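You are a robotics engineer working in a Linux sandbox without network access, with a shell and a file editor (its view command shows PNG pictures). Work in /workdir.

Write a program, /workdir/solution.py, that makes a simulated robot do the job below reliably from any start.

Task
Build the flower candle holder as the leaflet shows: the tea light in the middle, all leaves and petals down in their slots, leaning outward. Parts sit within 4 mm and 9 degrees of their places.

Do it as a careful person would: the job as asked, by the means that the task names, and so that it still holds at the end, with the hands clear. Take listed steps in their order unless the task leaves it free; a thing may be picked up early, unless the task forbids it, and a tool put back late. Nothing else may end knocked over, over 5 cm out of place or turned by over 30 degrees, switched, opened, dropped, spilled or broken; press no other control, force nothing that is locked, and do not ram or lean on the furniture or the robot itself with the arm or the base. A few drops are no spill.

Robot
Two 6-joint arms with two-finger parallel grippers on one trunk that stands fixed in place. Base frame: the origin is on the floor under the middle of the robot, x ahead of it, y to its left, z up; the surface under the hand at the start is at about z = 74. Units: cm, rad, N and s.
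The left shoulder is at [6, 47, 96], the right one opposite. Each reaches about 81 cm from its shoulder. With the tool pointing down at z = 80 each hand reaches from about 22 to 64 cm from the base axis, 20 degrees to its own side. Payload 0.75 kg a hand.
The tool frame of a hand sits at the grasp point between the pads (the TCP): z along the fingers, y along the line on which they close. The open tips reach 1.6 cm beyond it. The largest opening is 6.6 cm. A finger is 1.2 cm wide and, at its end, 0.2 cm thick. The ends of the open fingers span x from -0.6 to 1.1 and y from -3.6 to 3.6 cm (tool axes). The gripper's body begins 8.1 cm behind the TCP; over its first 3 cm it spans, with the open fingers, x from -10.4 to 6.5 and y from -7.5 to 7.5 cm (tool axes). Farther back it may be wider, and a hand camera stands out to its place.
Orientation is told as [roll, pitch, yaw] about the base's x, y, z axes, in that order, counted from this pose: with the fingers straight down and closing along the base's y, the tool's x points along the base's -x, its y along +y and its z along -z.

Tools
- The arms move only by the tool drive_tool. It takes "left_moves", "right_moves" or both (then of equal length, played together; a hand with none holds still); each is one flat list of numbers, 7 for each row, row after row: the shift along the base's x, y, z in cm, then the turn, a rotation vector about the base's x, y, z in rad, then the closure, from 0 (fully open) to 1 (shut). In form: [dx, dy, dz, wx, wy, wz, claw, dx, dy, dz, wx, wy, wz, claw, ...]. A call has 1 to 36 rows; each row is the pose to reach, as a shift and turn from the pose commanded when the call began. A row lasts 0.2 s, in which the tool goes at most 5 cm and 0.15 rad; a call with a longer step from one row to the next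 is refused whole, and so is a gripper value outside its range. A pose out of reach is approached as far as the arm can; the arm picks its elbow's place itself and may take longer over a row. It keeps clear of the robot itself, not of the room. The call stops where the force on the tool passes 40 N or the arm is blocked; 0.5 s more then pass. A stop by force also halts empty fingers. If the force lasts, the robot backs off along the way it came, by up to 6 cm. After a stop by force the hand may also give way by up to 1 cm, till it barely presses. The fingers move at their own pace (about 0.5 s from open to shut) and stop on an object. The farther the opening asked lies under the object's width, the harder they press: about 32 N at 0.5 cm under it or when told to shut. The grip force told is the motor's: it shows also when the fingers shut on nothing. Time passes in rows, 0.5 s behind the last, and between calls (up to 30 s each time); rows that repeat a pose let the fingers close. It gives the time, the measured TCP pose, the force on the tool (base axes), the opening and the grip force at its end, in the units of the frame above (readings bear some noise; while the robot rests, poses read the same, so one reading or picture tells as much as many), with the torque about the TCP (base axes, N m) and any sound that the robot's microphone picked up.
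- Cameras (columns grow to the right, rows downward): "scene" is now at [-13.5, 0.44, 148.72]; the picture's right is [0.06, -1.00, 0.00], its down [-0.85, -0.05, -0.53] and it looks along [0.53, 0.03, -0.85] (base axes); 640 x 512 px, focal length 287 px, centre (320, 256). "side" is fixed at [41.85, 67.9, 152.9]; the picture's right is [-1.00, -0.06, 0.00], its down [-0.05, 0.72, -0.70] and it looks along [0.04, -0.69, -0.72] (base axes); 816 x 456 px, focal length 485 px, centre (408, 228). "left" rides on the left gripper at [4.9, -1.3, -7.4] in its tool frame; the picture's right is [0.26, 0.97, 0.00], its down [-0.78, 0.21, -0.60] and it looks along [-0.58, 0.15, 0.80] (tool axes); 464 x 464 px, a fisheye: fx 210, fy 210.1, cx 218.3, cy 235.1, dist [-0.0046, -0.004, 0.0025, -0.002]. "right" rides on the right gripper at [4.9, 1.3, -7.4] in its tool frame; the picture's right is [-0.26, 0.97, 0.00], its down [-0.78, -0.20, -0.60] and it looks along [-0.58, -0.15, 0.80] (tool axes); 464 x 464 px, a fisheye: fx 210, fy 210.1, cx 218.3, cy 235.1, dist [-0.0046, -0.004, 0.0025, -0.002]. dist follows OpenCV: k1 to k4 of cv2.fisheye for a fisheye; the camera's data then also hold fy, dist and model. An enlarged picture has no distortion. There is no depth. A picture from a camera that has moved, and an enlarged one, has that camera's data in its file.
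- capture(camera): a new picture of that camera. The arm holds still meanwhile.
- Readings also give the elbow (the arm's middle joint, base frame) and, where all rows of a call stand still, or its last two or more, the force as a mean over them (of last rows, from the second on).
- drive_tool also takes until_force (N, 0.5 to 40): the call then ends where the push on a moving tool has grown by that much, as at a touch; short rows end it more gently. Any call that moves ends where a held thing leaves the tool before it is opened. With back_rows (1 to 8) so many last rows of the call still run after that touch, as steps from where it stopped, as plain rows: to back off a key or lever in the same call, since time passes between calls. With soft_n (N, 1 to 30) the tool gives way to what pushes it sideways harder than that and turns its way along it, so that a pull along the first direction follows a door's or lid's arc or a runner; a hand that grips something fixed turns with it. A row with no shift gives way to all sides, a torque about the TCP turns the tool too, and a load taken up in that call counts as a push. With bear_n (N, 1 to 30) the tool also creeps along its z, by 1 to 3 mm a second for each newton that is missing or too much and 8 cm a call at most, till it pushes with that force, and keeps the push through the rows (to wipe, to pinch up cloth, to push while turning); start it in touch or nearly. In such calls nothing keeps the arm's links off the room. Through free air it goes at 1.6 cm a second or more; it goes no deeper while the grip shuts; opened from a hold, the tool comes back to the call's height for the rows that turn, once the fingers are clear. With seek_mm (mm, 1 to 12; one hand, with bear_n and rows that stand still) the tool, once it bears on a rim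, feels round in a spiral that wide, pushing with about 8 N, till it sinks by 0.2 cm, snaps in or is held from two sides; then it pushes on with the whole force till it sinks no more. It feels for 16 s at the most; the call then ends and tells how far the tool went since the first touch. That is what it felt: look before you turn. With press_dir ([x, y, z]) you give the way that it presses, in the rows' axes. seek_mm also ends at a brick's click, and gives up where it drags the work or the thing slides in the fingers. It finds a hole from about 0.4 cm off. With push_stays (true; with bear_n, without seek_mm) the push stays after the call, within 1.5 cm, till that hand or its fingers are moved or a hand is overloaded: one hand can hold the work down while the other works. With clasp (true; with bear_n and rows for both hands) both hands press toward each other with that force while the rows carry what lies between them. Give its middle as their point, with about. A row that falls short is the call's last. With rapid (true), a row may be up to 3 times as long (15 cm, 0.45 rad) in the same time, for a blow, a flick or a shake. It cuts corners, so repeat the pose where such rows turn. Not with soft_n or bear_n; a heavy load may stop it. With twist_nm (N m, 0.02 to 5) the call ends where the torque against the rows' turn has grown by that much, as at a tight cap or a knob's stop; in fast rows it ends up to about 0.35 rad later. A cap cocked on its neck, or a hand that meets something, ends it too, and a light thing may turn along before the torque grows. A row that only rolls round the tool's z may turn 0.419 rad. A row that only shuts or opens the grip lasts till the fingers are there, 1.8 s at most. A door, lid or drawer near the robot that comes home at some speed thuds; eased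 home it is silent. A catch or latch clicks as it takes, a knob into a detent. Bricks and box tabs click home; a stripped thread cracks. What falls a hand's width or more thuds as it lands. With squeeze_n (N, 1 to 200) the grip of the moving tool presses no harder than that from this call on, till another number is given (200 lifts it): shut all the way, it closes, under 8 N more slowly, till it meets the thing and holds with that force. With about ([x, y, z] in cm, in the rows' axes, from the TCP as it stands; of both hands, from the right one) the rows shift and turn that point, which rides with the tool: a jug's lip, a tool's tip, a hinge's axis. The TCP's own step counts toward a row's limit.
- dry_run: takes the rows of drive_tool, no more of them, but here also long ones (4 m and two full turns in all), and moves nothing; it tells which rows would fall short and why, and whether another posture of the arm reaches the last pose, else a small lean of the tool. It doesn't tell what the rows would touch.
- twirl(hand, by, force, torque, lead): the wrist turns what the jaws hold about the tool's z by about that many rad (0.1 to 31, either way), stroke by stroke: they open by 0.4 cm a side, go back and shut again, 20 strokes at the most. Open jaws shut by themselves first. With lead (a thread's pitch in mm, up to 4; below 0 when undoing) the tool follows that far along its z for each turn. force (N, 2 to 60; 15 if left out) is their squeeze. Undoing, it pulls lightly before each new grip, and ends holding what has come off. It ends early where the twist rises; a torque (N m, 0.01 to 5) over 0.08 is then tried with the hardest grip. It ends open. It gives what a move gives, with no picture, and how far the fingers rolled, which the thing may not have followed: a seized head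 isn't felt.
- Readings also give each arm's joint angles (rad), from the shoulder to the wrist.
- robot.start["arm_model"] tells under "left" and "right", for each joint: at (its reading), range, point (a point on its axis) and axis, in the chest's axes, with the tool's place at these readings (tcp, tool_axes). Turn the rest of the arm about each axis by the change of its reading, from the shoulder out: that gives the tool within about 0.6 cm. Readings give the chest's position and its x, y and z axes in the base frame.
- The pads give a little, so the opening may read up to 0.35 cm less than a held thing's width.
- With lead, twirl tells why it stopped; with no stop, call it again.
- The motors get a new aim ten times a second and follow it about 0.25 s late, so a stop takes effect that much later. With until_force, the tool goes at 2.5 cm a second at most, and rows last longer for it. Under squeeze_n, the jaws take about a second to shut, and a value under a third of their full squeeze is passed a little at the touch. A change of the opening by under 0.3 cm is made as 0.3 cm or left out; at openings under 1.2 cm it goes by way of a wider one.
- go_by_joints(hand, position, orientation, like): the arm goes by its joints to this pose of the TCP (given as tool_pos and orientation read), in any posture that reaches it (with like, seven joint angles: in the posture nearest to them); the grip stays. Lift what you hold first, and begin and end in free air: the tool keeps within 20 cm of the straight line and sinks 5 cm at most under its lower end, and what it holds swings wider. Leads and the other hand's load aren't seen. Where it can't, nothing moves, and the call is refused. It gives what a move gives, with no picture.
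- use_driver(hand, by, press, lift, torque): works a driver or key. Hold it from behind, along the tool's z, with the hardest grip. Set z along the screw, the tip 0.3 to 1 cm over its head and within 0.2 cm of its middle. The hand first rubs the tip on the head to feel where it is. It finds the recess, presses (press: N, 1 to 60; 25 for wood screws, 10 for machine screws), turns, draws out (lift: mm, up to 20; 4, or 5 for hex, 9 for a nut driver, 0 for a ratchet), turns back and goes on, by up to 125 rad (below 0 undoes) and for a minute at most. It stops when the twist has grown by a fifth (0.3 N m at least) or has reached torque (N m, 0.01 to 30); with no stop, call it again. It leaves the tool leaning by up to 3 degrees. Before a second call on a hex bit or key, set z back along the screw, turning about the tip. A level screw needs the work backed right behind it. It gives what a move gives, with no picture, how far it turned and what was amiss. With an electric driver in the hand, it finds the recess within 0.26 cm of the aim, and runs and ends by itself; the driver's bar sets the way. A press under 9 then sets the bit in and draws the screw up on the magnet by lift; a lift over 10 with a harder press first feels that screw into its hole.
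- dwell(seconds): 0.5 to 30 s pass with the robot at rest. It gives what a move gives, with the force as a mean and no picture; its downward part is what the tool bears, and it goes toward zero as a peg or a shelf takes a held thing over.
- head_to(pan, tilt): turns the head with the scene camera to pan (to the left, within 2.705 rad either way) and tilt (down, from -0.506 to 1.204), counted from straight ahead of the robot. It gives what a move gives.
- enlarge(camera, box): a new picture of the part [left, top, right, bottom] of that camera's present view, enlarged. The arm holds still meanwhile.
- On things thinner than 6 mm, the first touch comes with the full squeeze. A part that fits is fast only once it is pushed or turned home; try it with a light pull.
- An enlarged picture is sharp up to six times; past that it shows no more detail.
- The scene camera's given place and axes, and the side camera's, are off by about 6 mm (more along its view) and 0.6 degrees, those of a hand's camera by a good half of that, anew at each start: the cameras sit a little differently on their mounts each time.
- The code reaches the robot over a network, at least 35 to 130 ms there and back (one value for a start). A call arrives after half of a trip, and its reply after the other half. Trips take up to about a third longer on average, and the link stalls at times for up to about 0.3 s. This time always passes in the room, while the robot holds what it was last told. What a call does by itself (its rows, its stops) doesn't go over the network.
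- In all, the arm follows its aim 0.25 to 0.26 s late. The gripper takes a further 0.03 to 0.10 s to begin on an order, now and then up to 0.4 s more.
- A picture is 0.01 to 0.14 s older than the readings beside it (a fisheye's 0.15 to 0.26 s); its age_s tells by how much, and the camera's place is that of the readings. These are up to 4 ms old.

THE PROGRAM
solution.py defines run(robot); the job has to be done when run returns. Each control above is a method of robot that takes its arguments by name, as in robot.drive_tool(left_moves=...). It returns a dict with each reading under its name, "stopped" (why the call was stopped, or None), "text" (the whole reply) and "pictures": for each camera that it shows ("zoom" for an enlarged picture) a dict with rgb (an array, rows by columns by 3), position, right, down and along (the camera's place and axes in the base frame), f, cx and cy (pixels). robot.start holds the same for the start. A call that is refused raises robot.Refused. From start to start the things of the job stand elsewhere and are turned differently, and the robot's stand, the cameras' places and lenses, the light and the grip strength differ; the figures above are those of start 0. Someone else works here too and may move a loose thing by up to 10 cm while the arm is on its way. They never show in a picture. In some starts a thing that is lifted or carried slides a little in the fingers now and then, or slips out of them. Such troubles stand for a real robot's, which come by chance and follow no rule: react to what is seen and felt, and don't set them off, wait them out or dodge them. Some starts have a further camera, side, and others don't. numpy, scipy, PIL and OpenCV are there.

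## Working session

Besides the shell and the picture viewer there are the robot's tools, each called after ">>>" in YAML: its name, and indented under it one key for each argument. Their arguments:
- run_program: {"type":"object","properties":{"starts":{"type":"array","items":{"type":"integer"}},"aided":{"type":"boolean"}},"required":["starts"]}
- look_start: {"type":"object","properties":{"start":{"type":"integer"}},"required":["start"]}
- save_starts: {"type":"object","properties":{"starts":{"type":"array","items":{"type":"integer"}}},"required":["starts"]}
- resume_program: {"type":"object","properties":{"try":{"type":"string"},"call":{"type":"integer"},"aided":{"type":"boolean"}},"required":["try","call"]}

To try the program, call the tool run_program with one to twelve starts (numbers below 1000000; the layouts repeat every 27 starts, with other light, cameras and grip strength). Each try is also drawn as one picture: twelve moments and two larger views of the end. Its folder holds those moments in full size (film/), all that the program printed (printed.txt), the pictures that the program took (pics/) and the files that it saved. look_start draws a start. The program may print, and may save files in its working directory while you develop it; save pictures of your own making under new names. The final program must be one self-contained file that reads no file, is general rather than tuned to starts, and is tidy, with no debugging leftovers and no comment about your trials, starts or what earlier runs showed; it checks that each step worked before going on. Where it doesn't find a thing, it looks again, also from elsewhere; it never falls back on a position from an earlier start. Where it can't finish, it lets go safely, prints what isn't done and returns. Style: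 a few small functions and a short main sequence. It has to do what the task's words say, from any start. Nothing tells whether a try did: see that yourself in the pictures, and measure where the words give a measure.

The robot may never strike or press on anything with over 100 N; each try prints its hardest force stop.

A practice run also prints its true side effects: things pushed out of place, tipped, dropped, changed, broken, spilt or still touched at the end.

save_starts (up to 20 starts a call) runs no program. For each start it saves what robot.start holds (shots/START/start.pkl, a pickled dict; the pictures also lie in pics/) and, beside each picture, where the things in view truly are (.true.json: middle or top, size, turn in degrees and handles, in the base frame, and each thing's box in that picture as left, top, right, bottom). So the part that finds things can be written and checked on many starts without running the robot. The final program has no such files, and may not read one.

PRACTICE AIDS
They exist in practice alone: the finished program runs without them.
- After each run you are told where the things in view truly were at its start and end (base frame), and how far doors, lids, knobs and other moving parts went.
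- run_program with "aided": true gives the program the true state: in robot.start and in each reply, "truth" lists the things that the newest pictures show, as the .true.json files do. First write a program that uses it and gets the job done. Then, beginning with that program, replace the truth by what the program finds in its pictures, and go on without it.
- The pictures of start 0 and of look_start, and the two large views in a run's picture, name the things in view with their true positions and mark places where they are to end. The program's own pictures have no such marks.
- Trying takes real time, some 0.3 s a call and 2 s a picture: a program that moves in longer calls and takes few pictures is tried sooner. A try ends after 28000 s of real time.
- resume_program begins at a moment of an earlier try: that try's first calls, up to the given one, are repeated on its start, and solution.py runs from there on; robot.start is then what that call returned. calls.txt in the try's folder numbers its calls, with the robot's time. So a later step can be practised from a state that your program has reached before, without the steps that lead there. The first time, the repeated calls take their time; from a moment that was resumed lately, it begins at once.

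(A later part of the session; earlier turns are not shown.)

```bash
cd /workdir; cat src/d_arm.py src/e_find.py
```

```text
# ---------------------------------------------------------------- arms

UPPER_ARM, FOREARM, HAND = np.array([5.955, 0, 30.0]), 30.0, 19.98
CRANK = np.arctan2(UPPER_ARM[0], UPPER_ARM[2])
LOWEST = np.array([-3.05, -1.81, CRANK + 0.15, -3.05, 0.1, -3.05])
HIGHEST = np.array([3.05, 1.22, 3.1, 3.05, 2.19, 3.05])
USUAL_LAGS = np.array([(-3, -46, -14, -3, -3, -2), (3, -5, -3, 3, 3, 2)]) / 1000
LAG_SPREAD = np.array([3, 10, 5, 1, 1, 1]) / 1000
LAG_PER_CM = np.outer((-0.9, -0.28), (0, 1, 0, 0, 0, 0)) / 1000  # the shoulder sags more with the reach
FULL_OPENING, SQUEEZE, TRAVEL_HEIGHT = 6.6, 30, 90.0
WIDE_BOX = [100, 45, 340, 285]


class Trouble(Exception):
    """A step did not work out."""


class Arm:
    """One arm with its gripper and hand camera; makes up for the sag and friction of its soft joints."""

    def __init__(self, robot, hand):
        self.robot, self.hand, self.reading = robot, hand, robot.start
        self.side = 1 if hand == 'left' else -1
        self.shoulder = np.add(robot.start['arm_model'][hand]['point'][1], robot.start['chest position'])
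        self.lens = robot.start['pictures'][hand]
        self.command, self.adrift, self.lags, self.claw = self.angles, False, USUAL_LAGS.copy(), 0.0
        self.gain, self.mount = 1.0, np.zeros(3)
        self.part, self.hold, self.gripped, self.missed = None, None, 0.0, []

    @property
    def tool(self):
        turn = Rotation.from_euler('xyz', self.reading[self.hand + '_orientation']).as_matrix()
        return frame(turn @ DOWN, self.reading[self.hand + '_tool_pos'])

    @property
    def angles(self):
        return self.solve(self.tool)

    @property
    def opening(self):
        return self.reading[self.hand + '_width']

    @property
    def held(self):
        """The pose of the thing in the fingers; 'hold' is the tool's pose in that thing's frame."""
        return self.tool @ inverse(self.hold)

    def forward(self, q):
        return (upright(self.shoulder, q[0]) @ pose(turn=(0, q[1], 0)) @ pose(UPPER_ARM, (0, q[2], 0))
                @ upright((0, 0, FOREARM), q[3]) @ pose(turn=(0, q[4], 0)) @ upright((0, 0, HAND), q[5]))

    def solve(self, tool):
        """Joint angles for a tool pose, elbow up; the arm comes out straight if the pose is too far."""
        x, y, z = tool[:3, 3] - HAND * tool[:3, 2] - self.shoulder
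        upper = np.linalg.norm(UPPER_ARM)
        bend = np.arccos(min(1, (x * x + y * y + z * z - upper ** 2 - FOREARM ** 2) / (2 * upper * FOREARM)))
        lean = np.arctan2(np.hypot(x, y), z) - np.arctan2(FOREARM * np.sin(bend), upper + FOREARM * np.cos(bend))
        waist = np.arctan2(y, x)
        wrist = (pose(turn=(0, 0, waist)) @ pose(turn=(0, lean + bend, 0))).T[:3, :3] @ tool[:3, :3]
        return np.array([waist, lean - CRANK, bend + CRANK, np.arctan2(wrist[1, 2], wrist[0, 2]),
                         np.arccos(min(1, wrist[2, 2])), np.arctan2(wrist[2, 1], -wrist[2, 0])])

    def strain(self, tool):
        """How awkward a pose is: 0 if easy, about 1 near a limit, infinite beyond one."""
        q = self.solve(tool)
        room = np.minimum(q - LOWEST, HIGHEST - q)
        if room.min() < 0.02:
            return np.inf
        return np.sum(np.maximum(0, 1 - room / (0.1, 0.1, 0.6, 0.2, 0.4, 0.2)) ** 2) * 2

    def strain_near(self, tool):
        """The mean strain at a pose and on the ways to it."""
        return (2 * self.strain(tool) + self.strain(raised(tool, 6)) + self.strain(tool @ pose((0, 0, -7)))) / 4

    def reluctance(self, tool):
        """The cost of trying a grip like one that has failed."""
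        return sum(6 * np.exp(-(angle_between(tool, other) / 0.5) ** 2 - np.sum((tool - other)[:3, 3] ** 2) / 16)
                   for other in self.missed)

    def rows_for(self, a, b, pace):
        """How many rows the way from one posture to another takes."""
        a, b = self.forward(a), self.forward(b)
        return max(np.linalg.norm((b - a)[:3, 3]) / pace, np.linalg.norm(turn_of(b @ inverse(a))) / 0.12)

    def play(self, path, **options):
        """Drives through a list of joint commands, with further ones between those that lie far apart."""
        path = [self.command] + [np.clip(q, LOWEST, HIGHEST) for q in path]
        path = [q for a, b in zip(path, path[1:]) for q in np.linspace(a, b, int(self.rows_for(a, b, 4) / 1.1) + 2)[1:]]
        for first in range(0, len(path), 36):
            begin, rows = self.forward(self.command), []
            for q in path[first:first + 36]:
                tool = self.forward(q)
                rows += [*(tool - begin)[:3, 3], *turn_of(tool @ inverse(begin)), self.claw]
            self.reading = self.robot.drive_tool(**{self.hand + '_moves': [float(v) for v in rows]}, **options)
            self.command, self.adrift = q, self.adrift or 'out of reach' in self.reading['text']
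            if self.reading['stopped']:
                self.command = self.angles
                raise Trouble(f"{self.hand} arm stopped: {self.reading['stopped']}")

    def line(self, start, end, pace):
        """Joint angles from start to end, with the tool's height changing evenly."""
        marks = np.linspace(start, end, 13)
        path = np.linspace(start, end, int(12 * max(self.rows_for(a, b, pace) for a, b in zip(marks, marks[1:]))) + 2)
        for q, height in zip(path, np.linspace(self.forward(start)[2, 3], self.forward(end)[2, 3], len(path))):
            q[:3] = self.solve(raised(self.forward(q), height - self.forward(q)[2, 3]))[:3]
        return path

    def move_joints(self, q, pace=3.5, free=True):
        """Brings the joints to q, leading each by its lag. In free air it ends with their friction unloaded."""
        q = np.clip(q, LOWEST, HIGHEST)
        path, moving = self.line(self.angles, q, pace), np.abs(q - self.angles) > 0.0005
        way = (path[-1] > path[-2]).astype(int), np.arange(6)
        reach = np.linalg.norm((apply(self.forward(q), (0, 0, -10)) - self.shoulder)[:2])
        lags = self.lags + LAG_PER_CM * (reach - 50)
        rest = q + lags.mean(0)
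        self.play([np.where(moving, step + lags[way], rest) for step in (*path, q, q)] + [rest] * free)
        if free:
            self.lags[way] += 0.5 * moving * (q - self.angles).clip(-0.01, 0.01)
            self.lags = self.lags.clip(USUAL_LAGS - LAG_SPREAD, USUAL_LAGS + LAG_SPREAD)

    def move(self, tool, pace=3.5, free=True):
        if self.strain(tool) == np.inf:
            raise Trouble(f'{self.hand} arm cannot reach {tool[:3, 3].round(1)}')
        self.move_joints(self.solve(tool), pace, free)

    def lean(self, force):
        """Presses down about so many newtons harder, by the shoulder's spring."""
        self.play([self.command + (0, 0.01 * force * share, 0, 0, 0, 0) for share in (0.25, 0.5, 0.75, 1, 1)])

    def wiggle(self):
        """Lets the hand circle outward by a few millimetres and back, under the same pressure."""
        turn = np.linspace(0, 7 * np.pi, 36)
        swing = np.sin(turn / 7) * np.exp(1j * turn)
        self.play([self.command + (0.007 * s.real, 0, 0, 0, 0.016 * s.imag, 0) for s in swing])

    def touch_down(self):
        """Lowers the hand by small steps until it stays behind or meets a push."""
        start, push = self.tool, np.inf
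        for depth in np.arange(0.25, 2.5, 0.25):
            self.move(raised(start, -depth), 0.3, free=False)
            before, push = push, self.reading[self.hand + '_force'][2]
            trace('  down', None, depth=depth, lag=self.tool[2, 3] - start[2, 3] + depth, force=push)
            if self.tool[2, 3] > start[2, 3] - depth + 0.3 or push > before + 5:
                break
        self.move_joints(self.angles)

    def rise(self, height=TRAVEL_HEIGHT):
        """Straight up, as far as the arm's reach allows."""
        if self.tool[2, 3] < height - 1:
            self.move_joints(self.solve(raised(self.tool, height - self.tool[2, 3])), 2.5)

    def travel(self, tool):
        """Up, across and down to a pose."""
        self.rise()
        if self.adrift:
            self.reset(self.command)
        self.move_joints(self.solve(raised(tool, max(0, TRAVEL_HEIGHT - tool[2, 3]))))
        if tool[2, 3] < TRAVEL_HEIGHT:
            self.move(tool, 2.5)

    def park(self):
        self.travel(aim((32, 48 * self.side, TRAVEL_HEIGHT), 0, 20))
        self.reset(self.command)

    def reset(self, q):
        """Goes to a posture by an absolute command; after a move that fell short, the commanded pose is unknown."""
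        tool, self.adrift = self.forward(q), False
        self.reading = self.robot.go_by_joints(
            hand=self.hand, position=tool[:3, 3].tolist(), like=np.insert(q, 2, 0).tolist(),
            orientation=Rotation.from_matrix(tool[:3, :3] @ DOWN).as_euler('xyz').tolist())
        self.command = q

    def open(self, opening=FULL_OPENING):
        self.claw, self.part = max(0.0, 1 - opening / FULL_OPENING), None
        self.play([self.command] * 3)

    def squeeze(self, force):
        self.claw = 1.0
        self.play([self.command] * 6, squeeze_n=force)

    def grasp(self, part, where, width):
        """Shuts the fingers on a thing and checks that they have it by the expected width."""
        self.squeeze(SQUEEZE)
        trace('shut', None, width=self.opening)
        if not width - 0.5 < self.opening < width + (0.1 if width == part.width else 0.5):
            self.open()
            raise Trouble(f'the fingers have missed the {part.name}')
        self.part, self.hold, self.gripped, self.missed = part, inverse(where) @ self.tool, self.opening, []

    def look(self, window=WIDE_BOX):
        return View(self.robot.enlarge(camera=self.hand, box=window)['pictures']['zoom'], self.gain, self.mount)

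    def look_closely(self, view, point, half=32):
        """A narrow picture round a point of an earlier view."""
        x, y, z = apply(inverse(view.camera), point)
        scale = self.lens['f'] * np.arctan2(np.hypot(x, y), z) / np.hypot(x, y)
        u, v = np.clip((self.lens['cx'] + scale * x, self.lens['cy'] + scale * y), 60, 400)
        return self.look([int(u - half), int(v - half), int(u + half), int(v + half)])

    def calibrate(self):
        """Finds the camera's colour cast and its place relative to the fingers."""
        self.reset(self.solve(aim((38, 14 * self.side, 94), -30 * self.side, 15)))
        self.open()
        picture = self.robot.enlarge(camera=self.hand, box=[120, 120, 340, 340])['pictures']['zoom']
        self.gain = white_balance(View(picture))
        view = View(picture, self.gain)
        seen, _ = fit([view], [fingertips(self.opening)], self.tool, (.1, .1, .1, .5, .5, .5),
                      (1.0, .8, .6, .4, .3, .2, .1, .05))
        self.mount = view.camera[:3, :3].T @ (self.tool - seen)[:3, 3]


# ---------------------------------------------------------------- finding things

CELL = 0.25
MAP = np.stack(np.meshgrid(np.arange(21, 80, CELL), np.arange(-62, 62, CELL), indexing='ij'), -1)
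Survey = namedtuple('Survey', 'base stock strays clutter')
TABLE_MIDDLE = np.array([42.0, 0.0, BASE_TOP])
ROBOT_FRONT = box((17.5,), np.arange(-56, 57, 2), (76, 80, 84))
LYING_HEIGHT, NEAREST, FARTHEST = TABLE_TOP + 1.4, 23.5, 68


def from_above(view, height):
    """The picture's colour classes on a map of the table at a given height."""
    return view.classes_at(np.dstack([MAP, np.full(MAP.shape[:2], height)]))


def share_in_ring(classes, colours, inner, outer):
    offsets = np.arange(-int(outer / CELL), int(outer / CELL) + 1) * CELL
    radius = np.hypot(offsets[:, None], offsets)
    ring = ((radius >= inner) & (radius <= outer)).astype(np.float32)
    return cv2.filter2D(np.isin(classes, colours).astype(np.float32), -1, ring / ring.sum())


def peak(scores, height, least, near, radius):
    scores = np.where(np.linalg.norm(MAP - near[:2], axis=2) < radius, scores, -np.inf)
    if scores.max() < least:
        return None
    return np.r_[MAP[np.unravel_index(scores.argmax(), scores.shape)], height]


def spot_base(view, near, radius, least):
    top = from_above(view, BASE_TOP)
    scores = (share_in_ring(top, [CREAM, WAX], 0, BASE_RADIUS) - 2 * share_in_ring(top, [CLOTH], 0, BASE_RADIUS - 0.8)
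              - 2 * share_in_ring(top, [CREAM], BASE_RADIUS + 0.7, BASE_RADIUS + 3))
    return peak(scores, BASE_TOP, least, near, radius)


def spot_light(view, height, near, radius):
    return peak(share_in_ring(from_above(view, height), [WAX], 0, LIGHT_RADIUS), height, 0.35, near, radius)


def patches(cells, least, most):
    """Middles of the connected patches of a map with an area between two limits, the nearest to the robot first."""
    count, blobs = cv2.connectedComponents(cv2.morphologyEx(cells.astype(np.uint8), cv2.MORPH_OPEN, np.ones((3, 3))))
    found = [MAP[blobs == blob] for blob in range(1, count)]
    return sorted((np.r_[patch.mean(0), LYING_HEIGHT] for patch in found
                   if least < len(patch) * CELL ** 2 < most and patch[:, 0].mean() < FARTHEST), key=tuple)


def leaflet_cells(view):
    """The part of the map that shows the leaflet, which stands at its far end."""
    pale = (from_above(view, LYING_HEIGHT) == CREAM).astype(np.uint8)
    cells = np.zeros_like(pale)
    for contour in cv2.findContours(cv2.morphologyEx(pale, cv2.MORPH_OPEN, np.ones((3, 3))), cv2.RETR_EXTERNAL,
                                    cv2.CHAIN_APPROX_NONE)[0]:
        if contour[:, 0, 1].max() == len(MAP) - 1:
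            cv2.fillConvexPoly(cells, cv2.convexHull(contour), 1)
    return cells > 0


def spot_strays(view, part, base):
    """Places of loose things of a kind, the leaflet's pictures aside. The tea light may show its metal cup only."""
    top = np.where(leaflet_cells(view), UNSEEN, from_above(view, LYING_HEIGHT))
    found = patches(top == part.colour, 2, 80)
    if found or part is not LIGHT:
        return found
    apart = cv2.dilate(np.isin(top, (WOOD, FINGER, UNSEEN)).astype(np.uint8), np.ones((9, 9))) == 0
    apart &= (MAP[..., 0] > NEAREST) & (np.linalg.norm(MAP - base[:2], axis=2) > BASE_RADIUS + 1)
    return patches(np.isin(top, (CREAM, DARK)) & apart, 3, 25)


def shows(view, part, where):
    return np.mean(view.classes_at(apply(where, part.face)) == part.colour)


def spot_stock(view, part):
    """Poses of the parts of one kind that stand in their stand."""
    top = from_above(view, STAND_TOP)
    wood = cv2.morphologyEx((top == WOOD).astype(np.uint8), cv2.MORPH_OPEN, np.ones((3, 3), np.uint8))
    count, blobs = cv2.connectedComponents(cv2.dilate(wood, np.ones((9, 9), np.uint8)) | (top == part.colour))
    best = []
    for blob in range(1, count):
        cells = MAP[(blobs == blob) & (wood == 1)]
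        if len(cells) * CELL ** 2 < 60:
            continue
        middle, (length, width), angle = cv2.minAreaRect(cells.astype(np.float32))
        for turn in (0, 180):
            stand = upright((*middle, STAND_TOP), np.radians(angle + turn + 90 * (length > width)))
            places = [stand @ pose((*slot, 0)) @ SLOUCH for slot in STAND_SLOTS]
            best = max(best, [place for place in places if shows(view, part, place) > 0.4],
                       key=lambda found: sum(shows(view, part, place) for place in found))
    return best


def survey(view, flower):
    """Where things lie, roughly, as a picture of the whole table shows them; None if the base doesn't show."""
    middle = flower.spot(view, TABLE_MIDDLE, 28, 0.1)
    if middle is None:
        return None
    base = upright(middle, heading(flower.pose))
    stock = {part.name: spot_stock(view, part) if part is not LIGHT else [] for part in KIT}
    wood = cv2.morphologyEx((from_above(view, STAND_TOP) == WOOD).astype(np.uint8), cv2.MORPH_OPEN, np.ones((5, 5)))
    stands = MAP[::3, ::3][wood[::3, ::3] > 0]
    leaflet = MAP[::6, ::6][leaflet_cells(view)[::6, ::6]]
    clutter = [ROBOT_FRONT] + [np.c_[cells, np.full(len(cells), height)] for cells, height in
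                               ((stands, STAND_TOP), (leaflet, 77), (leaflet, 82), (leaflet, 87))]
    for part in KIT:
        clutter += [apply(place, part.solid[::2]) for place in stock[part.name]]
        for place in stock[part.name] + [base @ part.slots[k] @ SLOUCH for k in flower.filled[part.name]]:
            view.hide(part.shape, place, 4)
    strays = {part.name: spot_strays(view, part, middle) if flower.empty(part) else [] for part in KIT}
    trace('survey', None, base=middle, stock=[len(v) for v in stock.values()], strays=[np.round(v)[:, :2].tolist() if v else 0 for v in strays.values()], view=view)
    return Survey(middle, stock, strays, np.vstack(clutter))


class Flower:
    """The base as last seen, and which of its seats are filled."""

    def __init__(self):
        self.pose = pose(TABLE_MIDDLE)
        self.filled = {part.name: set() for part in KIT}

    def empty(self, part):
        return [k for k in range(len(part.slots)) if k not in self.filled[part.name]]

    @property
    def level(self):
        """The base's pose for planning, flat on the table whatever the last picture's tilt."""
        return upright((*self.pose[:2, 3], BASE_TOP), heading(self.pose))

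    @property
    def solid(self):
        """Points on the base and on the things that are in."""
        base = [circle(radius, 0, int(8 * radius)) for radius in np.arange(BASE_RADIUS, 1, -0.8)]
        parts = [apply(part.slots[k] @ SLOUCH, part.solid) for part in KIT for k in self.filled[part.name]]
        return apply(self.pose, np.vstack([*base, circle(BASE_RADIUS, -1.2), *parts]))

    def shapes(self):
        """The rim and the empty slots, then the parts that are in."""
        return [RIM] + [slot_shape(part, self.empty(part)) for part in (LEAF, PETAL)] + [
            placed(blade_of(part), part.slots[k] @ SLOUCH) for part in (LEAF, PETAL) for k in self.filled[part.name]]

    def spot(self, view, near, radius, least):
        """The base's rough place in a picture, or None. The tea light marks it once it is in."""
        if self.empty(LIGHT):
            return spot_base(view, near, radius, least)
        light = spot_light(view, BASE_TOP + LIGHT.slots[0][2, 3], near, radius)
        return None if light is None else np.r_[light[:2], BASE_TOP]

    def evidence(self, view, where):
        """How well the empty and the filled slots show, were the base at a given pose."""
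        return sum(shows(view, part, where @ slot) if k in self.filled[part.name] else
                   np.mean(view.classes_at(apply(where @ slot, slab(0.15, part.tab - 0.5, (0,)))) == DARK)
                   for part in (LEAF, PETAL) for k, slot in enumerate(part.slots))

    def find(self, view, radius):
        """Looks for the base within a radius of where it was, turned any way."""
        middle = self.spot(view, self.pose[:3, 3], radius, -0.1)
        found = self.level if middle is None else upright(middle, heading(self.pose))
        rings = [RIM] + [placed(LIGHT.shape, LIGHT.slots[k]) for k in self.filled[LIGHT.name]]
        found = fit([view], rings, found, (1, 1, 0.1, 3, 3, 1), (1.5, 1.2, 0.9, 0.6, 0.4, 0.2))[0]
        yaw = max(np.radians(range(-180, 180, 2)),
                  key=lambda turn: self.evidence(view, found @ pose(turn=(0, 0, turn))) - 0.5 * abs(turn))
        found, share = fit([view], self.shapes(), found @ pose(turn=(0, 0, yaw)), (2, 2, 4, 1, 1, 1),
                           (0.4, 0.3, 0.2, 0.1, 0.05))
        trace('base', found, share=share, moved=(found - self.pose)[:3, 3], yaw=np.degrees(yaw), view=view, shapes=self.shapes())
        if share < 0.4:
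            raise Trouble('the base is not clearly seen')
        self.pose = found

    def hidden_in(self, view):
        """Blanks out the leaves and petals that are in, wherever they show in a picture."""
        found, share = fit([view], self.shapes(), self.level, (3, 3, 3, 1.5, 1.5, 1.5), (1.5, 1.2, .9, .6, .4, .2))
        if share > 0: trace('  flower', found, share=share, moved=(found - self.pose)[:3, 3])
        if share > 0.5:
            self.pose = found
        for part in (LEAF, PETAL):
            for k in self.filled[part.name]:
                view.hide(part.shape, self.pose @ part.slots[k] @ SLOUCH, 4)
        return view

    def track(self, views):
        """Follows the base through a small move of the camera."""
        found, share = fit(views[:1], self.shapes(), self.pose, (1, 1, 1, 1, 1, 1), (0.5, 0.3, 0.2, 0.1))
        trace('  track', None, share=share, rel=inverse(self.pose) @ found, view=views[0], shapes=self.shapes(), pose=found)
        if share < 0.4:
            raise Trouble('the base is no longer where it was')
        self.pose = fit(views, self.shapes()[:3], found, (.1, .1, .2, .1, .1, .03), (0.1, 0.05, 0.03))[0]
```

```bash
cd /workdir; cat src/f_pick.py src/g_base.py src/h_place.py
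```

```text
# ---------------------------------------------------------------- grips

# 'hold' is the tool's pose in the gripped thing's frame.
Grip = namedtuple('Grip', 'cost hold width')
FINGERTIP, PAD = np.array([0.3, 0.0, 1.58]), np.array([0.25, 0.0, 1.1])
BODY = box((-10.4, 6.5), (-7.5, 7.5), (-20.0, -8.1))
GRIP_PLAY, BLADE_THICKNESS = 1.7, 0.6


def bearing(arm, place):
    return np.degrees(np.arctan2(*(place - arm.shoulder)[1::-1]))


def tip_at(place, azimuth, pitch):
    """The tool's pose with the middle of its fingertips at a place."""
    return aim(place, azimuth, pitch) @ pose(-FINGERTIP)


def pinching(middle, width):
    """The tool's pose that has both pads on a thing's edges, given with its origin midway between them."""
    return middle @ pose((0, 0, width / 2 * abs(middle[1, 2])) - PAD)


def lean_of(tool):
    """How far the fingers lean from straight down toward x, in degrees."""
    return (np.degrees(np.arctan2(tool[0, 2], -tool[2, 2])) + 110) % 360 - 110


def placing_grips(part):
    """Grips with which a thing can be put in: on a blade's edges where it is widest, on the light's upper half."""
    if part is LIGHT:
        return [Grip((pitch / 15) ** 2 + (turn / 90) ** 2,
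                     tip_at((0, 0, 0.5 * np.sin(np.radians(pitch)) - 0.8), turn, pitch), part.width)
                for turn in range(-90, 91, 15) for pitch in range(6, 46, 3)]
    return [Grip((pitch - 22) ** 2 / 100 + roll ** 2 / 80 + twist ** 2 / 150,
                 pinching(aim(part.waist, 0, pitch, roll, twist), part.width), part.width)
            for pitch in range(10, 39, 4) for roll in (0, -8, 8, -15, 15) for twist in (0, -7, 7, -14, 14)]


def fetching_grips(part):
    """Grips across a thing's waist or tab from all round, rated by how well it shows and can be laid down."""
    pinches = [(part.waist, part.width, roll) for roll in (0, -8, 8)]
    pinches += [(TAB_MIDDLE, part.tab, roll) for roll in (0, -12, 12, -24, 24) if part is not LIGHT]
    grips = []
    for (point, width, roll), pitch, twist in itertools.product(pinches, range(-180, 180, 8), (0, np.pi)):
        hold = pinching(aim(point, 0, pitch) @ pose(turn=(np.radians(roll), 0, 0)) @ pose(turn=(0, 0, twist)), width)
        lean, hidden = lean_of(part.rests[0] @ hold) * np.cos(twist), -apply(inverse(hold), part.waist)[0]
        grips.append(Grip(roll ** 2 / 200 + max(0, hidden) + max(0, -lean - 30, lean - 50) / 10, hold, width))
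    return grips


def face_grips(part):
    """Grips on the two faces of a blade's outer half, for one that leans on its edge."""
    outward = part.solid[-1] * (1, 0, 1) - part.waist
    blade = pose(part.waist + outward / 3, (0, np.arctan2(outward[0], outward[2]), 0))
    return [Grip(3 + roll ** 2 / 200, blade @ aim((0, 0, 0), azimuth, pitch, roll) @ pose(-PAD), BLADE_THICKNESS)
            for azimuth in (-90, 90) for pitch in range(-180, 180, 10) for roll in (0, -12, 12) if part is not LIGHT]


PLACING_GRIPS = {part.name: placing_grips(part) for part in KIT}
FETCHING_GRIPS = {part.name: fetching_grips(part) + face_grips(part) for part in KIT}


def crowding(tool, obstacles, width, floor=TABLE_TOP):
    """The cost of nearing obstacles or the floor, for a gripper whose wedge-shaped fingers close on a width."""
    x, y, z = apply(inverse(tool), obstacles).T
    y, back, opening = np.abs(y), FINGERTIP[2] - z, min(FULL_OPENING, width + GRIP_PLAY)
    fingers = np.max([-back, back - 10, np.abs(x - 0.3) - 0.6 - 0.15 * back,
                      width / 2 - y, 0.92 * (y - opening / 2 - 0.2) - 0.4 * back], 0).min()
    body = np.max([z + 7.2, np.abs(x + 2) - 8.5, y - 7.5], 0).min()
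    tips, underside = (apply(tool, points)[..., 2].min() - floor for points in (fingertips(opening).pieces, BODY))
    return 15 * min(0, fingers - 0.7) ** 2 + 20 * min(0, tips) ** 2 + 4 * min(0, body - 2, underside - 2) ** 2


def seat_strain(arm, seat, hold):
    """How awkward it is to bring a hold to a seat, which may turn out to lie a little differently."""
    turned = [min(12, arm.strain(seat @ pose(turn=(0, -0.09, yaw)) @ hold)) for yaw in (-0.11, 0.11)]
    return (arm.strain_near(seat @ hold) + np.mean(turned)) / 2


# ---------------------------------------------------------------- taking things

def stands(where):
    return where[2, 2] > 0.95


def lowest_point(part, where):
    return apply(where, part.solid)[:, 2].min()


def see_loose(view, part, guess, radius):
    """The pose of a thing that lies or stands within a radius of a guess."""
    if part is LIGHT:
        shape, slack, lowest = part.shape, (5, 5, 0.1), -np.inf
    elif stands(guess):
        shape, slack, lowest = blade_of(part), (3, 1.2, 2), 0.3
    else:
        shape, slack, lowest = part.shape, (2.5 + radius,) * 3, -np.inf
    reaches = (0.8, 0.6) * (radius > 1) + (0.4, 0.3, 0.2, 0.1, 0.05)
    start = slide_onto(view, shape, guess, radius)
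    where, share = fit([view], [shape], start, (*slack, 3, 3, 3), reaches, part.waist, lowest=lowest)
    trace('loose', where, share=share, moved=(where - guess)[:3, 3], view=view, shapes=[shape])
    if share < 0.45:
        raise Trouble(f'the {part.name} is not where it was')
    return where


def see_held(part, guess, views, lowest=-np.inf):
    """The pose of a held part, which may have swung between the pads; it doesn't show below 'lowest'."""
    slack, tries = (2, 3, 2, .2, .2, .2), []
    for swing in (0, 15, -15, 30, -30):
        start = guess @ swung(swing, part.waist)
        tries.append(fit(views[:1], [part.shape], start, slack, (0.4, 0.3, 0.2, 0.1), part.waist, lowest=lowest))
        if tries[-1][1] > 0.75:
            break
    where, share = max(tries, key=lambda found: found[1] + 0.15 * (found is tries[0]))
    trace('  held', None, share=share, tries=len(tries), rel=inverse(guess @ pose(part.waist)) @ where @ pose(part.waist), view=views[0], shapes=[part.shape], pose=where)
    if share < 0.45:
        raise Trouble(f'the {part.name} has shifted in the fingers')
    return fit(views, [part.shape], where, slack, (0.1, 0.05, 0.03), part.waist, lowest=lowest)[0]


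class Picking:
    """A thing about to be taken; the hand's camera keeps its pose, 'where', up to date."""

    def __init__(self, arm, flower, clutter, part, where):
        self.arm, self.flower, self.clutter, self.part, self.where = arm, flower, clutter, part, where
        if part is LIGHT and stands(where):
            self.where = upright(where[:3, 3], np.radians(bearing(arm, where[:3, 3])))

    @property
    def obstacles(self):
        return np.vstack([self.clutter, self.flower.solid])

    def best(self, grips, seat=None):
        """Cost and grip of the easiest way to take the thing, and to bring it to a seat if one is given."""
        arm, obstacles, floor, best = self.arm, self.obstacles, lowest_point(self.part, self.where), (np.inf, None)
        for grip in sorted(grips, key=lambda grip: grip.cost):
            tool, cost = self.where @ grip.hold, grip.cost
            if cost < best[0] and tool[2, 2] < -0.6:
                cost += arm.strain_near(tool) + arm.reluctance(tool)
                cost += 4 * (1 + tool[2, 2]) if seat is None else seat_strain(arm, seat, grip.hold)
                if cost < best[0]:
                    cost += crowding(tool, obstacles, grip.width, floor)
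                    best = min(best, (cost, grip), key=lambda option: option[0])
        return best

    def approach(self, grip, gap, radius):
        """Brings the fingers to a gap short of their grip, and looks again."""
        tool = self.where @ grip.hold @ pose((0, 0, -gap))
        self.arm.travel(tool) if gap > 5 else self.arm.move(tool, 1.5 if gap else 1)
        self.where = see_loose(self.flower.hidden_in(self.arm.look()), self.part, self.where, radius)

    def grip(self, grips, seat=None):
        """Closes in on the thing with the best of some grips and shuts the fingers."""
        grip = self.best(grips, seat)[1]
        if grip is None:
            raise Trouble(f'the {self.part.name} is out of reach')
        try:
            self.close_in(grip, grips, seat)
        except Trouble:
            self.arm.missed.append(self.where @ grip.hold)
            raise

    def close_in(self, grip, grips, seat):
        arm = self.arm
        arm.open(grip.width + GRIP_PLAY)
        self.approach(grip, 7, 5)
        alike = [other for other in grips if other.width == grip.width and angle_between(other.hold, grip.hold) < 0.5]
        cost, other = self.best(alike, seat)
        grip = other or grip
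        trace('plan', None, cost=cost, hand=arm.hand, width=grip.width, lean=lean_of(self.part.rests[0] @ grip.hold), slope=np.degrees(np.arccos(-(self.where @ grip.hold)[2, 2])), roll=np.degrees(np.arcsin(grip.hold[1, 2])), flip=grip.hold[1, 1] < 0, crowd=crowding(self.where @ grip.hold, self.obstacles, grip.width, lowest_point(self.part, self.where)))
        self.approach(grip, 3, 1.5)
        for _ in range(3):
            self.approach(grip, 0, 0.6)
            if np.abs(inverse(self.where @ grip.hold) @ arm.tool)[:3, 3].max() < 0.15:
                break
        trace('grip', inverse(self.where @ grip.hold) @ arm.tool)
        arm.grasp(self.part, self.where, grip.width)
        if grip.width == self.part.tab:  # the pads set a tab square
            arm.hold = aim(TAB_MIDDLE, 0, lean_of(grip.hold), 0, 180 * (grip.hold[1, 1] < 0)) @ pose(-PAD)

    def take(self, grips, seat=None):
        self.grip(grips, seat)
        self.draw_out() if stands(self.where) and self.part is not LIGHT else self.lift()

    def lift(self):
        """Lifts the thing, first shifting it out from under anything that overhangs it."""
        obstacles, points = KDTree(self.obstacles), apply(self.where, self.part.solid)

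        def cost(shift):
            way = [shift * share + (0, 0, 0.5) for share in (0.5, 1)] + [shift + (0, 0, up) for up in range(1, 7)]
            gaps = np.array([obstacles.query(points + step)[0].min() for step in way])
            return np.sum(np.maximum(0, 0.7 - gaps)) + 0.1 * np.linalg.norm(shift)

        shift, start = min([np.zeros(3), *circle(2, 0, 12), *circle(4, 0, 12)], key=cost), self.arm.tool
        trace('out', None, shift=shift, cost=cost(shift), straight=cost(np.zeros(3)))
        for height in (0.5, 4)[not shift.any():]:
            self.arm.move_joints(self.arm.solve(pose(shift + (0, 0, height)) @ start), 0.7)

    def draw_out(self):
        """Sets a gripped part straight in its slot, where it would jam otherwise, and lifts it clear."""
        arm, part = self.arm, self.part
        standing, tab = arm.held, box((-TAB_THICKNESS / 2,), (-0.3, 0, 0.3), (-0.5, -0.7, -0.9))
        for lean in (-3, -5, -1, -4):
            straight = standing @ swung(lean, TAB_MIDDLE) @ arm.hold
            arm.move(straight, 0.3, free=False)
            arm.move(raised(straight, 2.5), 0.4, free=False)
            for _ in range(2):
                trace('lift', None, rise=arm.tool[2, 3] - straight[2, 3], width=arm.opening)
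                view = arm.look()
                if np.mean(view.classes_at(apply(see_held(part, arm.held, [view]), tab)) == part.colour) > 0.7:
                    return
                trace('jam')
                arm.wiggle()
        arm.move(straight, 0.3)
        arm.open()
        raise Trouble(f'the {part.name} is stuck in its slot')


# ---------------------------------------------------------------- moving the base

EASY_REACH, LONGEST_REACH = 54.5, 59.0


def easiest_touch(arm, place, obstacles):
    """Azimuth and pitch of the easiest way to bring the fingertips to a place."""
    def cost(turn, pitch):
        tool = tip_at(place, bearing(arm, place) + turn, pitch)
        return 2 * arm.strain_near(tool) + (pitch / 15) ** 2 + (turn / 90) ** 2 + crowding(tool, obstacles, 0)

    turn, pitch = min(itertools.product(range(-90, 91, 15), range(6, 46, 3)), key=lambda angles: cost(*angles))
    return bearing(arm, place) + turn, pitch


def reach_to(arms, place):
    return max(np.linalg.norm((place - arm.shoulder)[:2]) for arm in arms)


def work_spot(arms, base, obstacles):
    """A free place for the base that both arms reach well."""
    def cost(spot):
        way = np.linspace(base[:2], spot[:2], 12)[1:]
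        gaps = np.linalg.norm(way[:, None] - obstacles[:, :2], axis=2).min(1) - BASE_RADIUS
        return (max(0, reach_to(arms, spot) - EASY_REACH) + 0.1 * np.linalg.norm(spot - base)
                + 3 * max(0, 1 - gaps.min()) + max(0, 5 - gaps[-1]))

    return min(box(np.arange(30, 40), np.arange(-8, 9), base[2:]), key=cost)


def drag_base(arm, arms, flower, scene):
    """Pulls the base to where both arms reach it: with the fingertips in its middle, or by the tea light in it."""
    azimuth, pitch = easiest_touch(arm, scene.base, scene.clutter)
    arm.open()
    arm.travel(tip_at(scene.base + (0, 0, 9), azimuth, pitch))
    flower.pose = upright(scene.base, heading(flower.pose))
    flower.find(arm.look(), 12)
    base = flower.pose[:3, 3]
    spot = work_spot(arms, base, scene.clutter)
    trace('drag', None, base=base, spot=spot, azimuth=azimuth, pitch=pitch)
    shares = np.linspace(0, 1, int(np.linalg.norm(spot - base) / 3) + 3)
    if flower.empty(LIGHT):
        azimuth, pitch = easiest_touch(arm, base, scene.clutter)
        arm.move(tip_at(base + (0, 0, 2.5), azimuth, pitch), 2)
        flower.find(arm.look(), 3)
        base = flower.pose[:3, 3]
        arm.open(1.0)
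        arm.move(tip_at(base + (0, 0, 0.8), azimuth, pitch), 1)
        way = (spot - base) * (1 + 1.2 / np.linalg.norm(spot - base))
        tools = [tip_at(base + way * share - (0, 0, HOLE_DEPTH + 1), azimuth, pitch - max(0, pitch - 15) * share)
                 for share in shares]
    else:
        Picking(arm, flower, scene.clutter, LIGHT, flower.pose @ LIGHT.slots[0]).grip(PLACING_GRIPS[LIGHT.name])
        tools = [pose((spot - base) * share - (0, 0, 0.2)) @ arm.tool for share in shares]
    for tool in tools:
        arm.move_joints(arm.solve(tool), 0.7, free=False)
    if arm.part:
        arm.open(5.6)
    arm.move(raised(arm.tool, 3), 1)
    flower.pose = upright(spot, heading(flower.pose))




# ---------------------------------------------------------------- putting things in

class Placing:
    """A held thing on its way into its seat, both followed by the hand's camera."""

    def __init__(self, arm, flower, part, number):
        self.arm, self.flower, self.part, self.number, self.slot = arm, flower, part, number, part.slots[number]
        if part is LIGHT:
            turn = np.radians(bearing(arm, flower.pose[:3, 3]) + 180) - heading(arm.hold) - heading(flower.pose)
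            self.slot = upright(self.slot[:3, 3], turn)
        arm.travel(raised(flower.level @ self.slot, part.depth + 5) @ arm.hold)
        view = arm.look()
        arm.hold = inverse(see_held(part, arm.held, [view])) @ arm.tool
        view.hide(part.shape, arm.held, 1)
        flower.find(view, 4)

    @property
    def offset(self):
        """The held thing's pose relative to its seat."""
        return inverse(self.flower.pose @ self.slot) @ self.arm.held

    def look(self):
        views = [self.arm.look()]
        views.append(self.arm.look_closely(views[0], apply(self.arm.held, (0, 0, -0.8))))
        self.flower.track(views)
        lowest = 0.1 - (inverse(self.flower.pose) @ self.arm.held)[2, 3]
        self.arm.hold = inverse(see_held(self.part, self.arm.held, views, lowest)) @ self.arm.tool
        trace('OFFSET', self.offset, end=apply(self.offset, (0, 0, -self.part.depth - self.slot[2, 3])))

    def go(self, place, pace, free=True):
        """Brings the thing to a place relative to its seat.

        The wrist's true tilt is not quite the read one, so the base looks tilted while the arm's shifts stay level.
        """
        goal = self.flower.pose @ self.slot @ pose(place)
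        shift = (goal - self.arm.held)[:3, 3]
        drift = pose(np.cross(np.cross(self.flower.pose[:3, 2], (0, 0, 1)), shift))
        self.flower.pose = drift @ self.flower.pose
        self.arm.move(drift @ goal @ self.arm.hold, pace, free)

    @property
    def lower_end(self):
        """Where the thing's lower end is, from the middle of the seat's mouth."""
        return apply(self.offset, (0, 0, -self.part.depth))

    @property
    def entered(self):
        return self.lower_end[2] < -0.3

    def enter(self):
        """Feels for the seat with light touches, aiming off by what they miss, till the lower end is in."""
        depth, lead = self.part.depth, np.array([0.03, 0.0])
        self.go((*lead, depth + 1.5), 1)
        self.look()
        for _ in range(8):
            self.go((*lead, depth + 0.7), 0.5)
            self.look()
            self.go((*lead, depth - 0.45), 0.3, free=False)
            self.look()
            lead = (lead - 0.5 * self.lower_end[:2]).clip(-0.25, 0.25)
            if not self.entered and np.hypot(*self.lower_end[:2]) < 0.16:
                trace('wiggle')
                self.arm.lean(0.6)
                self.arm.wiggle()
                self.look()
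            if self.entered:
                return
            trace('miss')
            self.arm.move(raised(self.arm.tool, 0.6), 0.5)
        raise Trouble(f'the {self.part.name} does not go in')

    def push_home(self):
        for force in (1,) if self.part is LIGHT else (1, 2.5, 4):
            trace('push', None, force=force)
            self.go((0, 0, 0), 0.3, free=False)
            self.arm.lean(force)
            if force > 2:
                self.arm.wiggle()
            self.look()
            if not self.entered:
                raise Trouble(f'the {self.part.name} has come out again')
            if self.offset[2, 3] < 0.12:
                return

    def release(self):
        """Lets go, backs off and checks that the thing sits in its seat."""
        arm, part = self.arm, self.part
        arm.move_joints(arm.angles)
        arm.open(part.width + 1.2)
        arm.move_joints(arm.solve(arm.tool @ pose((0, 0, -4))), 1)
        view = arm.look()
        self.flower.track([view])
        if not sits(view, part, self.flower.pose @ self.slot):
            raise Trouble(f'the {part.name} is not quite in')
        self.flower.filled[part.name].add(self.number)


def sits(view, part, seat):
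    """Whether a thing is down in its seat."""
    where, share = fit([view], [part.shape], seat @ SLOUCH, (2, 3, 1, .02, .02, .5), (.6, .4, .3, .2, .1, .05),
                       TAB_MIDDLE, lowest=0.3 - part.slots[0][2, 3])
    off = inverse(seat) @ where
    trace('SEATED', off, share=share, view=view, shapes=[part.shape], pose=where)
    return share > 0.6 and off[2, 3] < 0.3 and off[2, 2] > np.cos(np.radians(8))


def put_in(arm, flower, part, number):
    placing = Placing(arm, flower, part, number)
    placing.enter()
    try:
        placing.push_home()
    finally:
        if placing.entered:
            placing.release()
```

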